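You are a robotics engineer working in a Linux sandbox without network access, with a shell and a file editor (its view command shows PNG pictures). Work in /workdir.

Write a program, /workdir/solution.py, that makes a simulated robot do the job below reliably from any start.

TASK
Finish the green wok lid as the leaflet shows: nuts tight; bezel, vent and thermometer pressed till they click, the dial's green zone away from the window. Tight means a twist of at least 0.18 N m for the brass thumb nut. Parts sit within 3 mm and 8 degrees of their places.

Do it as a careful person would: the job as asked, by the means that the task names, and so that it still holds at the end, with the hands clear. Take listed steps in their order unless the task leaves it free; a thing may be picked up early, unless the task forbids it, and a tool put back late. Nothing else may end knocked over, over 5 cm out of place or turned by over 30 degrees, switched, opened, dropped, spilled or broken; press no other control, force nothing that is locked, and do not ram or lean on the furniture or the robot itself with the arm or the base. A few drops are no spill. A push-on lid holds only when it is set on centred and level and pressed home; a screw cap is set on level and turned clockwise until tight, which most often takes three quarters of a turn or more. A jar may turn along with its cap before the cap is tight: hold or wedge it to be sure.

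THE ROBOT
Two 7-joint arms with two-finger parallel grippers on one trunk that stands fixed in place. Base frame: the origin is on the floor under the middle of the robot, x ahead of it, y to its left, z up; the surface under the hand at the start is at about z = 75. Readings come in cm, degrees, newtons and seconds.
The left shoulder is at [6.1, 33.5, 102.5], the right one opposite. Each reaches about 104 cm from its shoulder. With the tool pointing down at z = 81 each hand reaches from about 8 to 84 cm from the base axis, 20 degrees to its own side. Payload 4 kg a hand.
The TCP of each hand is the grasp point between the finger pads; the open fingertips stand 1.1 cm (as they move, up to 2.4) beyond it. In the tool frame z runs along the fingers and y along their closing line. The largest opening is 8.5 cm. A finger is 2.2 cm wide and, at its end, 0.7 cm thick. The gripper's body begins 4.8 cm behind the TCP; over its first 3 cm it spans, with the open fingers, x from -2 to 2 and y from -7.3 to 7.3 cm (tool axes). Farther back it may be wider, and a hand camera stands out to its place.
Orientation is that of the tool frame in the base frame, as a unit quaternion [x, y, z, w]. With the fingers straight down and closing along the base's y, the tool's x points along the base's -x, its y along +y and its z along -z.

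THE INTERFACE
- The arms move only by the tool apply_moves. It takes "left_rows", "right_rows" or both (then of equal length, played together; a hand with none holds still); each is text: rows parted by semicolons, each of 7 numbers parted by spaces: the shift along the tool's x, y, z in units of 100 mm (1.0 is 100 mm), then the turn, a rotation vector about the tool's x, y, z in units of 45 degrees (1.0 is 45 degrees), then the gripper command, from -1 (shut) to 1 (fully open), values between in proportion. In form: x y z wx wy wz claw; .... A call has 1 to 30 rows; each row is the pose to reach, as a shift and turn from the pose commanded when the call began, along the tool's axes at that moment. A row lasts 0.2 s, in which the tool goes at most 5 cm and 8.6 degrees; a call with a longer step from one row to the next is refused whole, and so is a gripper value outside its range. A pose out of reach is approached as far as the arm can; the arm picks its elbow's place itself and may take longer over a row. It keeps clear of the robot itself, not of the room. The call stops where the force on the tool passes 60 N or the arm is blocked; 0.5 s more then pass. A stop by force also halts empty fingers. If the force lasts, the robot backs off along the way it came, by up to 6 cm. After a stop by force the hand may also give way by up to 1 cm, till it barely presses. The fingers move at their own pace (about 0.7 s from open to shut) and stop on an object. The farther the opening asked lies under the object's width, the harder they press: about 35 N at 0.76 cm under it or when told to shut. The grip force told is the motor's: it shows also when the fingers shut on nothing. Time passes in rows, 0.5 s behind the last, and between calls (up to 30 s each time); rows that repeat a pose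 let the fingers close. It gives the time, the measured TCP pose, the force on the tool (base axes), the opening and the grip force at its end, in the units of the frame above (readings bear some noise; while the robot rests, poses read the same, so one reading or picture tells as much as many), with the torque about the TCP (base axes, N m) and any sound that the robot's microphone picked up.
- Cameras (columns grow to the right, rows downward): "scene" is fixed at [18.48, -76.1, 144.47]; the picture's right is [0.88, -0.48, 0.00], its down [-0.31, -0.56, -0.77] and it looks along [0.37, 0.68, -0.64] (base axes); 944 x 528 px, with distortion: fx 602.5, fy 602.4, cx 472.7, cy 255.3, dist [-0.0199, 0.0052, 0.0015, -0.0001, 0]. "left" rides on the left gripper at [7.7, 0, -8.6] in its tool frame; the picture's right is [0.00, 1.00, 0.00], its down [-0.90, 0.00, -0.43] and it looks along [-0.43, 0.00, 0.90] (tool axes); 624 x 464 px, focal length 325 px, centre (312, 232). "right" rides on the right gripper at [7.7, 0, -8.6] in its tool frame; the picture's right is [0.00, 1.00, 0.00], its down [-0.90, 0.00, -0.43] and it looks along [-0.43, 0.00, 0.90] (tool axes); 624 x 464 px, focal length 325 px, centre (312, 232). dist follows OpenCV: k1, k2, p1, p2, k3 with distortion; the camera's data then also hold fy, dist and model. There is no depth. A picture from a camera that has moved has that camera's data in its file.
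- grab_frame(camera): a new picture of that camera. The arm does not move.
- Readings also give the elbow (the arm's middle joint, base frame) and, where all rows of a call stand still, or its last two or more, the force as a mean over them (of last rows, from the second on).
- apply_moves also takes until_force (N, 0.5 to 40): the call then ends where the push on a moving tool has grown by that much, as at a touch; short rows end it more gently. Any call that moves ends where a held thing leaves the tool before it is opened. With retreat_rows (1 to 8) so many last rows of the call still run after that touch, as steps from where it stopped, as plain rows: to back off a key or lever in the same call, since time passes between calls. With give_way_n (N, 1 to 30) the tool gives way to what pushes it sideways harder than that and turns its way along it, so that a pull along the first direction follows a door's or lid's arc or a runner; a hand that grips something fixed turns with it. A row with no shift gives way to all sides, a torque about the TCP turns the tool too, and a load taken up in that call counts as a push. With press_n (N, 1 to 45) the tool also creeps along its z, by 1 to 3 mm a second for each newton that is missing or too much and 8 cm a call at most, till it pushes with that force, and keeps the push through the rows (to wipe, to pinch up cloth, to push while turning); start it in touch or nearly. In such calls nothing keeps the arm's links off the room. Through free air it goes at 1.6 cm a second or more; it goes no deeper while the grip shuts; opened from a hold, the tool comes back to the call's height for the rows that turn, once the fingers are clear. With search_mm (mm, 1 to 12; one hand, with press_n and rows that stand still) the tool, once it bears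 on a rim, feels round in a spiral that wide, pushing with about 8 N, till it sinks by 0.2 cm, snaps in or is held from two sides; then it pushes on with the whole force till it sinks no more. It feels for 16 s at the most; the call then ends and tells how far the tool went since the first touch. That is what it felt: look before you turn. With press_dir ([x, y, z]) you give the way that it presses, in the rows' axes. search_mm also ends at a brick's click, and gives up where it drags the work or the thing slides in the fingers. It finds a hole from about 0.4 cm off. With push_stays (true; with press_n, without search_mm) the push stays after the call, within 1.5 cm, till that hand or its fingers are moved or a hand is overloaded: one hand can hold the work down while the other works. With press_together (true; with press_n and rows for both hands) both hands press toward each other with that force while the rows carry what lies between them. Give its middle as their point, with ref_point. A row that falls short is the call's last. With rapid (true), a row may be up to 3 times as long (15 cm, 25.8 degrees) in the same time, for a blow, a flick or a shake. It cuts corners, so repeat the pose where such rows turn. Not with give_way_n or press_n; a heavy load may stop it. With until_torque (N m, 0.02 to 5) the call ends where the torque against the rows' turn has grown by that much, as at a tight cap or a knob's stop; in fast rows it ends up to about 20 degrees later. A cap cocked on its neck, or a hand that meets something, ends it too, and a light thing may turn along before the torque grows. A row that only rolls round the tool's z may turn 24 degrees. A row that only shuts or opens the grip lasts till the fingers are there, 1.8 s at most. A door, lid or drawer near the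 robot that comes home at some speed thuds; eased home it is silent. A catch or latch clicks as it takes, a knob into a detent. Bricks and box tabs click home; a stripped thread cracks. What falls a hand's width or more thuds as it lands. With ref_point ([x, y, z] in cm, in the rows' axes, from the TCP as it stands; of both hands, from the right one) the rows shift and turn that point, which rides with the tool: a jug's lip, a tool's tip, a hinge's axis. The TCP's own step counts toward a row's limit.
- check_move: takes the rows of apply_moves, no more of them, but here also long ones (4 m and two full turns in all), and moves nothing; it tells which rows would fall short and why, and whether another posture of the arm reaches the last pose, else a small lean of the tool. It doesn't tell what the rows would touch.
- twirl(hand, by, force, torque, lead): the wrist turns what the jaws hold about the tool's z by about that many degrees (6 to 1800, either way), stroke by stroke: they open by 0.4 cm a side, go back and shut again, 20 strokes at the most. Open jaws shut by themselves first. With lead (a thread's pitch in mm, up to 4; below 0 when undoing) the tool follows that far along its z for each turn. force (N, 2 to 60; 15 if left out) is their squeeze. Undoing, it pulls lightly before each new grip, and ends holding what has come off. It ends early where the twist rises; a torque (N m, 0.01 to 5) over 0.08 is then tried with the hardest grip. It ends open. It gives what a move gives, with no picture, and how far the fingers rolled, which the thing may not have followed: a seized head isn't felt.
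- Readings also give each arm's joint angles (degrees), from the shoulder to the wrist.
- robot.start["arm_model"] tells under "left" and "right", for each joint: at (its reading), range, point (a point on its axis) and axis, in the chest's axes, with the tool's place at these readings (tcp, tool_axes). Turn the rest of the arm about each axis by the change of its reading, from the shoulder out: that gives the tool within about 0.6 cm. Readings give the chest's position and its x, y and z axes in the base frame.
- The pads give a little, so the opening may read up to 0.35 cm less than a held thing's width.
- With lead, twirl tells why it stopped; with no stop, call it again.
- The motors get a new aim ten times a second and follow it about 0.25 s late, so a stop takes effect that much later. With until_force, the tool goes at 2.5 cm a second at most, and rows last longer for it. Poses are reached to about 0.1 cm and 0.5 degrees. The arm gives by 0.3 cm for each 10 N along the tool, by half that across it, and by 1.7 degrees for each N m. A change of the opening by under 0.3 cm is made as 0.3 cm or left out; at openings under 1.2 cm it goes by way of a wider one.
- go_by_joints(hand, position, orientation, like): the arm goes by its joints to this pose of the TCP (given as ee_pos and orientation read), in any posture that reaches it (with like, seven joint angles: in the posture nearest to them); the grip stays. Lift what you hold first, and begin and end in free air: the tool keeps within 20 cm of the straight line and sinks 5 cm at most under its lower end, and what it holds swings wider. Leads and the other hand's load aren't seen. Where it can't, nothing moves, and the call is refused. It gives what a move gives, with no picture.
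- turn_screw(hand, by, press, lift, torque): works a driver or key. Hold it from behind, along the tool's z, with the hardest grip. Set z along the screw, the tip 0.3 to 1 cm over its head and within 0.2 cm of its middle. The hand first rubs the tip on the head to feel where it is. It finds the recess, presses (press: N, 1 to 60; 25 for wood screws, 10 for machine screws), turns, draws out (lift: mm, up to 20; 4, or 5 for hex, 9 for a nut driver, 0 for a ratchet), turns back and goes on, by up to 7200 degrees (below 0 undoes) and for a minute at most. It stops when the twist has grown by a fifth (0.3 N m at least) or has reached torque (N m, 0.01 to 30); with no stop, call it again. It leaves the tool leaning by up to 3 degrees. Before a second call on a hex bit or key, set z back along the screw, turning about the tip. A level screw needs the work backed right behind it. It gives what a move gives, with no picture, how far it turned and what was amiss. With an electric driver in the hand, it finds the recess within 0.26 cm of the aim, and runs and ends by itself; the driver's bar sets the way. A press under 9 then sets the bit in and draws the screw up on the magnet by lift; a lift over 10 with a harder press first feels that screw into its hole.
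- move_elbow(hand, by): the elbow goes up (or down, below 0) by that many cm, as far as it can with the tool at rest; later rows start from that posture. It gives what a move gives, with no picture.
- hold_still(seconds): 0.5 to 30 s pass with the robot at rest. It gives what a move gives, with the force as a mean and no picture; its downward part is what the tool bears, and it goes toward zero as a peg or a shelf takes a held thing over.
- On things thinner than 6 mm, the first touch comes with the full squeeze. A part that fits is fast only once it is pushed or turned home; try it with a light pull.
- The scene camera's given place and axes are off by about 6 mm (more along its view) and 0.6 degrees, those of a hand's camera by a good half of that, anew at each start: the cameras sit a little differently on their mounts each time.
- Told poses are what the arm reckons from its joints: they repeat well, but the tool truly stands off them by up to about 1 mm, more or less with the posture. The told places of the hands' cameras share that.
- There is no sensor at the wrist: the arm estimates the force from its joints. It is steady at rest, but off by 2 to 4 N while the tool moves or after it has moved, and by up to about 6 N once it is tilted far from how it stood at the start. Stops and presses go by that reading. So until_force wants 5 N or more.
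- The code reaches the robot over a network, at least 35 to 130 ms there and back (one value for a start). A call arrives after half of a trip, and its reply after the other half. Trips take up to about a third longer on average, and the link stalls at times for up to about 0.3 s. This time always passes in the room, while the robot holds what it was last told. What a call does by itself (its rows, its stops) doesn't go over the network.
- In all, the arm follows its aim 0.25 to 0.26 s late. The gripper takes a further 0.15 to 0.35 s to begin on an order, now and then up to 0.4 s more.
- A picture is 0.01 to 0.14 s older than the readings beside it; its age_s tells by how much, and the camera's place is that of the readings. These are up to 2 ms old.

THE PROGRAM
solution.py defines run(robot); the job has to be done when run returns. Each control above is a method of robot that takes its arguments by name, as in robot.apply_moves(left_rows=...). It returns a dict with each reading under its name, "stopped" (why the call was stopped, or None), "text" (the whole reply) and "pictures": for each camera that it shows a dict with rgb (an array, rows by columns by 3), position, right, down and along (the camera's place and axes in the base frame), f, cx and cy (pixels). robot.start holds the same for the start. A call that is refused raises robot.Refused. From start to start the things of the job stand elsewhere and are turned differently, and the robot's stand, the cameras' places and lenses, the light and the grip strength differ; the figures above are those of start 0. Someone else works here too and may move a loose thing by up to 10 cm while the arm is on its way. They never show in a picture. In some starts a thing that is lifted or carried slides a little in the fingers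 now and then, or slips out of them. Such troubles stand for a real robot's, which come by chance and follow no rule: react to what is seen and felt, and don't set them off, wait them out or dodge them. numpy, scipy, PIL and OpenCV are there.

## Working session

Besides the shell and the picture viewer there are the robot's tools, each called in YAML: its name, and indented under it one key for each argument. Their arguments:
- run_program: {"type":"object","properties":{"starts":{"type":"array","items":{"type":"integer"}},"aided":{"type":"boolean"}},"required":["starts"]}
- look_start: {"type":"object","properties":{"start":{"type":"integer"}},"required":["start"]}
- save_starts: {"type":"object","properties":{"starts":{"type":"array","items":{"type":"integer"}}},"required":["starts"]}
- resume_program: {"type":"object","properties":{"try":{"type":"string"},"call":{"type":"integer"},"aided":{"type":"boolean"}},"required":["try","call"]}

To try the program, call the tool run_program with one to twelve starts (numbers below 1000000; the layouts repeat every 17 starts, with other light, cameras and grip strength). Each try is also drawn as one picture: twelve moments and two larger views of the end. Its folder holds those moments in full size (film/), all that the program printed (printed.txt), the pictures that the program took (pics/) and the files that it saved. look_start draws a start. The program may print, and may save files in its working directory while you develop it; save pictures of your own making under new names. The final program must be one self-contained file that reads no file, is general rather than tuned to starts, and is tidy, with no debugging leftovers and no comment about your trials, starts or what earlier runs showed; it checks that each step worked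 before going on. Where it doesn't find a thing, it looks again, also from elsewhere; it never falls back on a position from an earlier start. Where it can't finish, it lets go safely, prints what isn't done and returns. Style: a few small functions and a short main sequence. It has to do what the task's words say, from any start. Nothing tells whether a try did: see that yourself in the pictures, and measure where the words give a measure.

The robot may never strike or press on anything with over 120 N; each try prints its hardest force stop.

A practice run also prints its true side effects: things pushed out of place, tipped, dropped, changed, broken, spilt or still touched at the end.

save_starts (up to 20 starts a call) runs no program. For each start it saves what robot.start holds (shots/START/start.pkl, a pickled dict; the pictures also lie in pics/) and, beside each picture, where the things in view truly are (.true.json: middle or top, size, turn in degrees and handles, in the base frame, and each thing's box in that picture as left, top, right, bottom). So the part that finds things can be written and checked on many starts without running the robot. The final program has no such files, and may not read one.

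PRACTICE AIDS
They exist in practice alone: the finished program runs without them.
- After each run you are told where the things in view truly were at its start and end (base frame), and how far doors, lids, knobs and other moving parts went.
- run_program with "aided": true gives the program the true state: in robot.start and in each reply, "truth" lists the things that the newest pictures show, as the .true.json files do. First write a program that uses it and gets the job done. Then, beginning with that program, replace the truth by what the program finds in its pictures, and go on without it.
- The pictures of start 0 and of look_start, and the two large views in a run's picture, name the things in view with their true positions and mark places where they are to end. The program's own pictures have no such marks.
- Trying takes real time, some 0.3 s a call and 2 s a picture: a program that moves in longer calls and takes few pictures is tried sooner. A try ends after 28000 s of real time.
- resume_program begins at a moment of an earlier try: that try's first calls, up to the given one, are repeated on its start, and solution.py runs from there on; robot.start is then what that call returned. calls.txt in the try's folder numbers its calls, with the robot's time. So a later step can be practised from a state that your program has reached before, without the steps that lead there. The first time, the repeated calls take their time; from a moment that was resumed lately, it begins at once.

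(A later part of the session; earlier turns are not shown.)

```bash
cd /workdir; grep -E "twirl" runs/008_start11/log.txt | cut -c1-700; cat /tmp/s8.py 2>/dev/null || cat /tmp/s8*
```

```text
  #260 t473 twirl hand=left by=720 force=15 torque=0.25 lead=1.0 [62.52 -2.59 88.68] F [ 0. -1. -0.] Tz -0.08 w3.89/0 q [ 26  60 -21  41  19  81  80] |  stops so far: 1, the hardest at 60 N fingers rolled: 720.0 strokes: 5
after twirl: left 0.67
  #261 t533 twirl hand=left by=720 force=15 torque=0.25 lead=1.0 [62.55 -2.53 88.51] F [ 0. -1. -1.] Tz 0.06 w3.80/0 q [ 26  58 -18  43  17  79  82] |  stops so far: 1, the hardest at 60 N fingers rolled: 720.0 strokes: 5
after twirl: left 0.50
  #262 t591 twirl hand=left by=720 force=15 torque=0.25 lead=1.0 [62.54 -2.44 88.44] F [ 0. -1.  0.] Tz -0.17 w3.80/0 q [ 26  58 -18  45  16  78  81] |  stops so far: 1, the hardest at 60 N fingers rolled: 720.0 strokes: 5
after twirl: left 0.43
  #263 t629 twirl hand=left by=720 force=15 torque=0.25 lead=1.0 [62.55 -2.45 88.44] F [ 0. -1. -1.] Tz -0.07 w3.80/0 q [32 56  0 46  1 76 -5] | the twist at the wrist rose to the torque asked for stops so far: 1, the hardest at 60 N fingers rolled: 261.0 strokes: 4 stopped: the twist at the wrist rose to the torque asked for
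after twirl: left 0.43
  #281 t713 twirl hand=right by=720 force=15 torque=0.25 lead=1.0 [ 62.82 -12.86  88.7 ] F [-0.  1.  1.] Tz -0.09 w3.89/0 q [ 24  48   9  64  -7  70 -66] |  stops so far: 1, the hardest at 60 N fingers rolled: 720.0 strokes: 6
after twirl: left 0.39
  #282 t773 twirl hand=right by=720 force=15 torque=0.25 lead=1.0 [ 62.76 -12.84  88.55] F [ 2.  0. -1.] Tz -0.09 w3.89/0 q [ 25  48  11  63  -8  70 -65] |  stops so far: 1, the hardest at 60 N fingers rolled: 720.0 strokes: 6
after twirl: left 0.24
  #283 t833 twirl hand=right by=720 force=15 torque=0.25 lead=1.0 [ 62.77 -12.85  88.52] F [-1. -0.  0.] Tz 0.01 w3.91/0 q [ 26  48  12  63  -8  70 -65] |  stops so far: 1, the hardest at 60 N fingers rolled: 720.0 strokes: 6
after twirl: left 0.21
  #284 t860 twirl hand=right by=720 force=15 torque=0.25 lead=1.0 [ 62.71 -12.85  88.5 ] F [-0.  1.  0.] Tz -0.09 w3.75/0 q [16 48 -9 63  8 70 13] | the twist at the wrist rose to the torque asked for stops so far: 1, the hardest at 60 N fingers rolled: 148.0 strokes: 4 stopped: the twist at the wrist rose to the torque asked for
after twirl: left 0.20
exec(open('dev/lib.py').read())
rng=np.random.default_rng(0)
def summ(R):
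    d={}
    for p in R: d.setdefault(int(round(tilt(p.where)/5)*5),p.score)
    return ' '.join('%d:%.2f'%kv for kv in list(d.items())[:3])
for s in map(int,sys.argv[1:]):
    views,T=dataset(s,'survey*'); fix=fixtures(T)
    far,_=dataset(s,'far*'); near,_=dataset(s,'near*'); ground=Relief(fix[:2])
    parts=[true_pose(t) for t in T if t['name'] in NAMES]
    for a,b in zip(far,near):
        n=a.name.split('_')[-1]; W=min((W for k,W in parts if k==n),key=lambda W:distance(W,b.tool))
        c=apply(W,[0,0,SHAPES[n].height/2]); out=[]; bad=False
        for vs in views,[a],[a,b]:
            R=readings_at(n,apply(W,SHAPES[n].middle)+np.r_[rng.normal(0,.25,2),0],heading(W[:3,0])+rng.uniform(-5,5),vs,ground,fix)
            p=R[0]; e=apply(p.where,[0,0,p.shape.height/2])-c; o=[q for q in R if abs(tilt(q.where)-tilt(p.where))>5]
            bad|=p.score<1.2 or abs(tilt(p.where)-tilt(W))>3 or bool(o and o[0].score>p.score-.12) or abs(e[2])>.12
            out.append('| '+summ(R)+' z%.2f'%e[2])
        if bad: print(s,'%-8s'%n,*out)
```

```bash
cd /workdir; ./lg 008_start11 61 192 210
```

```text
===== bezel left cost 9.6 drop 0.00 held [0.26 0. 2.23] ax[9.95 0. ] h-10.2 model [71.35 73.88 68.16 10.28] [60.53 51.57 48.93 12.31]
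 #47 t81 left=15 [80.76 17.64 81.76] F [ 0. 0. -1.] Tz -0.12 w7.04/0 | 
 #48 look left v10
part met 0.66 [-0.1 -0. -0.21]
 #49 t82 left=2 [80.63 17.79 78.95] F [-0. -0. 0.] Tz -0.10 w7.04/0 | 
 #50 t83 left=1 [80.59 17.64 78.93] F [-0. -0. -0.] Tz -0.04 w7.04/0 | 
 #51 t84 left=1 [80.6 17.74 78.93] F [-1. -0. -1.] Tz -0.10 w7.04/0 | 
 #52 t85 left=6 until_force=7 [80.59 17.72 76.97] F [-0. -0. -1.] Tz -0.15 w7.04/0 | 
 #53 t87 left=1 [80.62 17.76 77.09] F [ 0. -0. 2.] Tz -0.14 w5.84/26 | 
 #54 t88 left=3 [80.55 17.81 80.89] F [ 1. 0. -2.] Tz -0.13 w5.84/26 | 
 #55 look left v11
held bezel met 0.61 moved [-0.02 -0.01 -0.04] [ 0.2 -0.02 0.02] w 5.84
 #56 t92 left=15 [56.35 -7.12 89.03] F [ 1. -0. -2.] Tz -0.10 w5.84/26 | 
 #57 look left v12
held bezel met 0.71 moved [ 0. -0. -0.] [ 0.04 -0.12 0. ] w 5.84
lid met 0.59 [62.49 -7.49 74.97] ax[ 0.02 -0.1 ] h-88.9
 #58 t94 left=3 [56.54 -7.06 83.91] F [ 0. -1. -1.] Tz -0.06 w5.84/26 | 
 #59 t94 left=1 [56.51 -7.19 83.14] F [ 0. -0. -1.] Tz -0.09 w5.84/26 | 
 #60 t95 left=1 [56.5 -7.15 83.11] F [ 0. -1. -0.] Tz -0.08 w5.84/26 | 
 #61 t97 left=5 until_force=7 [56.45 -7.1 81.81] F [-1. 0. 1.] Tz 0.00 w5.84/25 | 
after lower: left -0.02 lateral [-0.05 0.03]
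 #62 t98 left=5 press_n=10 [56.45 -7.1 81.79] F [-4. 3. 10.] Tz 0.00 w5.84/26 | 
after press: left -0.04
 #63 t100 left=5 press_n=18 [56.51 -7.17 81.59] F [-5. 5. 17.] Tz -0.08 w5.84/26 | 
after press: left -0.24
 #64 t102 left=5 press_n=26 [56.51 -7.18 81.57] F [-8. 7. 26.] Tz -0.05 w5.84/26 | 
after press: left -0.26
 #65 t104 left=1 [56.5 -7.16 81.59] F [-1. -0. -1.] Tz -0.04 w7.08/0 | 
 #66 t105 left=3 [56.54 -7.14 83.63] F [-1. -2. -1.] Tz -0.11 w7.08/0 | 
SETBACK the left arm did not get through: it fell short
 #67 t106 left=1 [56.55 -7.15 83.65] F [-0. -2. -1.] Tz -0.11 w5.96/0 | 
 #68 t108 left=5 [56.47 -7.15 91.64] F [-1. -1. -1.] Tz -0.12 w5.96/0 | 
===== thermometer right cost 0.1 drop 0.00 held [0. 0. 4.9] ax[0. 0.] h100.0 model [59.93 52.15 56.23 23.16] [67.22 60.65 71.06 8.55]
 #69 t112 left=19 [43.96 53.62 95.87] F [-0. -1. -2.] Tz -0.06 w5.96/0 | 
 #70 t118 right=21 [40.63 14.77 84.48] F [-0. -0. 0.] Tz -0.10 w5.04/0 | 
 #71 look right v13
part met 0.73 [-0.04 0.08 -0.01]
 #72 t119 right=2 [40.32 14.7 81.91] F [-1. -2. -0.] Tz -0.08 w5.04/0 | 
 #73 t120 right=1 [40.32 14.84 81.95] F [-1. -1. -1.] Tz -0.16 w5.04/0 | 
 #74 t120 right=1 [40.41 14.76 81.84] F [ 0. -0. 0.] Tz -0.13 w5.04/0 | 
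 #75 t121 right=1 [40.37 14.74 81.89] F [1. 0. 0.] Tz -0.25 w5.04/0 | 
 #76 t123 right=6 until_force=7 [40.34 14.76 79.88] F [ 0. -1. 1.] Tz -0.10 w4.99/0 | 
 #77 t125 right=1 [40.4 14.81 79.95] F [-1. -0. 3.] Tz -0.03 w3.91/32 | 
 #78 t126 right=3 [40.38 14.75 83.9 ] F [-0. 0. -1.] Tz -0.18 w3.91/32 | 
 #79 look right v14
held thermometer met 0.71 moved [ 0.05 -0.01 -0.07] [ 0.18 -0.37 -0.11] w 3.91
 #80 t130 right=15 [ 68.18 -11.03 91.55] F [-2. 2. 1.] Tz -0.12 w3.91/32 | 
 #81 look right v15
held thermometer met 0.72 moved [ 0.01 0. -0.03] [ 0.02 -0.12 0.08] w 3.91
lid met 0.53 [62.65 -7.54 75.3 ] ax[-0.21 -0.09] h-88.5
 #82 t131 right=3 [ 68.28 -10.98 85.93] F [-0. 0. -0.] Tz -0.19 w3.91/32 | 
 #83 t132 right=1 [ 68.38 -10.92 85.11] F [2. 2. 2.] Tz -0.11 w3.91/33 | 
 #84 t133 right=1 [ 68.16 -10.96 85. ] F [-1. 2. 1.] Tz -0.20 w3.91/32 | 
 #85 t134 right=1 [ 68.29 -10.97 85.11] F [-0. -0. 0.] Tz -0.36 w3.91/32 | 
 #86 t136 right=9 until_force=7 [ 68.26 -10.95 83.68] F [-1. 0. 3.] Tz -0.15 w3.91/32 | stopped in row 7 TOUCH stopped in row 7 (right hand): the force on the tool changed by as much as was asked; the commanded
after lower: left 1.40 lateral [-0.03 0.03]
 #87 t137 right=5 press_n=10 [ 68.29 -10.95 83.53] F [-4. -0. 8.] Tz -0.13 w3.91/32 | 
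after press: left 1.25
 #88 t139 right=5 press_n=18 [ 68.3 -10.96 82.77] F [-4. -2. 15.] Tz -0.03 w3.91/32 | 
after press: left 0.49
 #89 t140 right=5 press_n=26 [ 68.28 -10.96 82.13] F [-10. -3. 22.] Tz -0.02 w3.91/32 | heard: snap
after press: left -0.15
 #90 t143 right=1 [ 68.27 -10.96 82.14] F [ 0. -1. 0.] Tz -0.01 w4.99/0 | 
 #91 t144 right=3 [ 68.38 -11.05 84.94] F [-0. -0. -1.] Tz -0.25 w4.99/0 | 
SETBACK the right arm did not get through: it fell short
 #92 t145 right=1 [ 68.38 -11.06 84.94] F [-0. -0. -1.] Tz -0.24 w6.00/0 | 
 #93 t147 right=5 [ 68.32 -10.98 92.86] F [-0. 0. -2.] Tz -0.10 w6.00/0 | 
===== grommet left cost 4.1 drop 0.00 held [-0.53 0. 3.27] ax[9.95 0. ] h-99.9 model [69.8 69.12 64. 5.92] [67.93 61.85 62.71 8.97]
 #94 t152 right=16 [ 43.83 -53.57 96. ] F [-0. 1. 0.] Tz -0.19 w6.00/0 | 
 #95 t156 left=15 [80.58 29.75 82.85] F [ 1. 1. -2.] Tz -0.19 w3.36/0 | 
 #96 look left v16
part met 0.59 [ 0.01 -0.04 -0.02]
 #97 t157 left=2 [80.75 29.8 80.23] F [ 0. 0. -2.] Tz -0.11 w3.36/0 | 
 #98 t158 left=1 [80.58 29.76 80.37] F [ 0. -0. -2.] Tz -0.12 w3.36/0 | 
 #99 t158 left=1 [80.7 29.71 80.26] F [-0. -0. -2.] Tz -0.16 w3.36/0 | 
 #100 t159 left=1 [80.71 29.83 80.38] F [ 1. -2. -2.] Tz -0.06 w3.36/0 | 
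 #101 t161 left=6 until_force=7 [80.62 29.8 78.25] F [-0. -1. -0.] Tz 0.09 w3.36/0 | 
 #102 t163 left=1 [80.62 29.8 78.24] F [-0. -1. -0.] Tz 0.06 w2.37/32 | 
 #103 t164 left=3 [80.68 29.86 82.3 ] F [ 0. 0. -1.] Tz -0.10 w2.37/32 | 
 #104 look left v17
held grommet met 0.53 moved [-0.08 -0.01 0.05] [-0.01 -0.46 -0. ] w 2.37
 #105 t168 left=14 [68.25 -3.44 90.33] F [ 0. 0. -1.] Tz -0.10 w2.28/30 | 
 #106 look left v18
held grommet met 0.53 moved [-0.01 0. 0.03] [0.12 0.51 0.01] w 2.28
lid met 0.42 [62.6 -7.47 75.15] ax[-0.42 -0.22] h-89.1
 #107 t169 left=4 [68.3 -3.4 84.27] F [-0. -1. -0.] Tz -0.18 w2.28/31 | 
 #108 t170 left=1 [68.33 -3.4 83.59] F [ 0. -1. -2.] Tz -0.05 w2.28/32 | 
 #109 t172 left=4 until_force=7 [68.31 -3.37 82.66] F [ 0. -1. -1.] Tz -0.11 w2.28/31 | stopped in row 4 TOUCH stopped in row 4 (left hand): the force on the tool changed by as much as was asked; the commanded 
after lower: left 0.20 lateral [-0. 0.01]
 #110 t173 left=5 press_n=10 [68.32 -3.37 82.68] F [-5. 2. 10.] Tz -0.10 w2.28/31 | 
after press: left 0.22
 #111 t175 left=5 press_n=18 [68.31 -3.37 82.63] F [-8. 4. 18.] Tz -0.09 w2.28/31 | 
after press: left 0.17
 #112 t176 left=5 press_n=26 [68.38 -3.47 82.05] F [ 0. -0. -2.] Tz -0.10 w2.28/31 | stopped in row 3 (left hand): the force on the tool passed its limit at 60 N (the readings are from after the stop); the comm
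after press: left -0.41
 #113 t177 left=1 [68.39 -3.47 81.97] F [-1. -0. -1.] Tz -0.11 w3.40/0 | 
 #114 t178 left=3 [68.35 -3.47 86.04] F [-1. -0. -1.] Tz -0.07 w3.40/0 | 
 #115 look left v19
check met 0.67 [-3.92 5.86 3.79] ax[-0.36 0.44] h150.6 true [68.4, -3.5, 79.8] 69.0 0
===== valve right cost 0.4 drop 0.00 held [-0. 0. 3.31] ax[0. 0.] h50.0 model [65.39 60.89 64.15 63.67] [70.15 65.56 78.84 64.7 ]
 #116 t183 left=20 [43.93 53.54 96.05] F [ 0. -1. -1.] Tz -0.20 w3.40/0 | 
 #117 t188 right=20 [52.62 11.58 82.8 ] F [ 1. -1. 1.] Tz -0.11 w3.40/0 | 
 #118 look right v20
part met 0.71 [-0.04 0.1 -0.05]
 #119 t190 right=2 [52.65 11.58 80.29] F [-1. -1. 2.] Tz 0.01 w3.40/0 | 
 #120 t191 right=6 until_force=7 [52.68 11.56 78.27] F [ 0. -0. 3.] Tz -0.06 w3.40/0 | 
 #121 t193 right=1 [52.71 11.63 78.34] F [-1. -0. 4.] Tz -0.11 w2.37/33 | 
 #122 t194 right=3 [52.68 11.6 82.25] F [ 1. 1. -1.] Tz -0.25 w2.37/32 | 
 #123 look right v21
held valve met 0.57 moved [-0.08 -0. 0.06] [ 0.01 0.3 -0. ] w 2.37
 #124 t197 right=11 [68.28 -3.45 90.39] F [1. 1. 2.] Tz -0.05 w2.37/32 | 
 #125 look right v22
held valve met 0.55 moved [-0.04 0. 0.01] [ 0.01 -0.89 0. ] w 2.37
lid met 0.38 [62.76 -7.5 75.29] ax[-0.41 -0.01] h-88.8
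 #126 t199 right=3 [68.51 -3.39 85.42] F [ 1. -1. 1.] Tz -0.02 w2.37/32 | 
 #127 t200 right=1 [68.58 -3.49 84.53] F [-1. 1. 1.] Tz -0.02 w2.37/32 | 
 #128 t200 right=1 [68.54 -3.47 84.58] F [-1. 1. 1.] Tz -0.11 w2.37/32 | 
 #129 t202 right=4 until_force=7 [68.47 -3.41 83.23] F [-2. 0. 3.] Tz 0.07 w2.37/33 | 
after lower: left -0.16 lateral [-0.06 0.05]
 #130 t203 right=5 press_n=10 [68.47 -3.39 83.18] F [-4. -1. 9.] Tz 0.04 w2.37/32 | 
after press: left -0.21
 #131 t205 right=5 press_n=18 [68.47 -3.36 83.15] F [-7. -3. 18.] Tz 0.04 w2.37/32 | 
after press: left -0.24
 #132 t207 right=5 press_n=26 [68.52 -3.35 82.9 ] F [-6. -2. 21.] Tz 0.12 w2.37/32 | heard: snap, snap 
after press: left -0.49
 #133 t208 right=1 [68.57 -3.31 82.86] F [0. 1. 0.] Tz -0.02 w3.45/0 | 
 #134 t210 right=3 [68.52 -3.39 85.34] F [-0. -2. -0.] Tz -0.27 w3.45/0 | 
SETBACK the right arm did not get through: it fell short
 #135 t211 right=1 [68.51 -3.38 85.32] F [-0. -2. -0.] Tz -0.27 w6.05/0 | 
 #136 t212 right=5 [67.71 -3.87 93.23] F [ 0. 1. -0.] Tz -0.13 w6.05/0 | 
===== washer left cost 0.7 drop 0.08 held [ 0. -0. 2.48] ax[0. 0.] h-70.0 model [ 61.55 56.42 56.51 -31.41] [ 67.77 61.38 72.21 -33.7 ]
 #137 t217 right=17 [ 43.82 -53.46 96.04] F [-1. 1. -0.] Tz -0.02 w6.05/0 | 
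```

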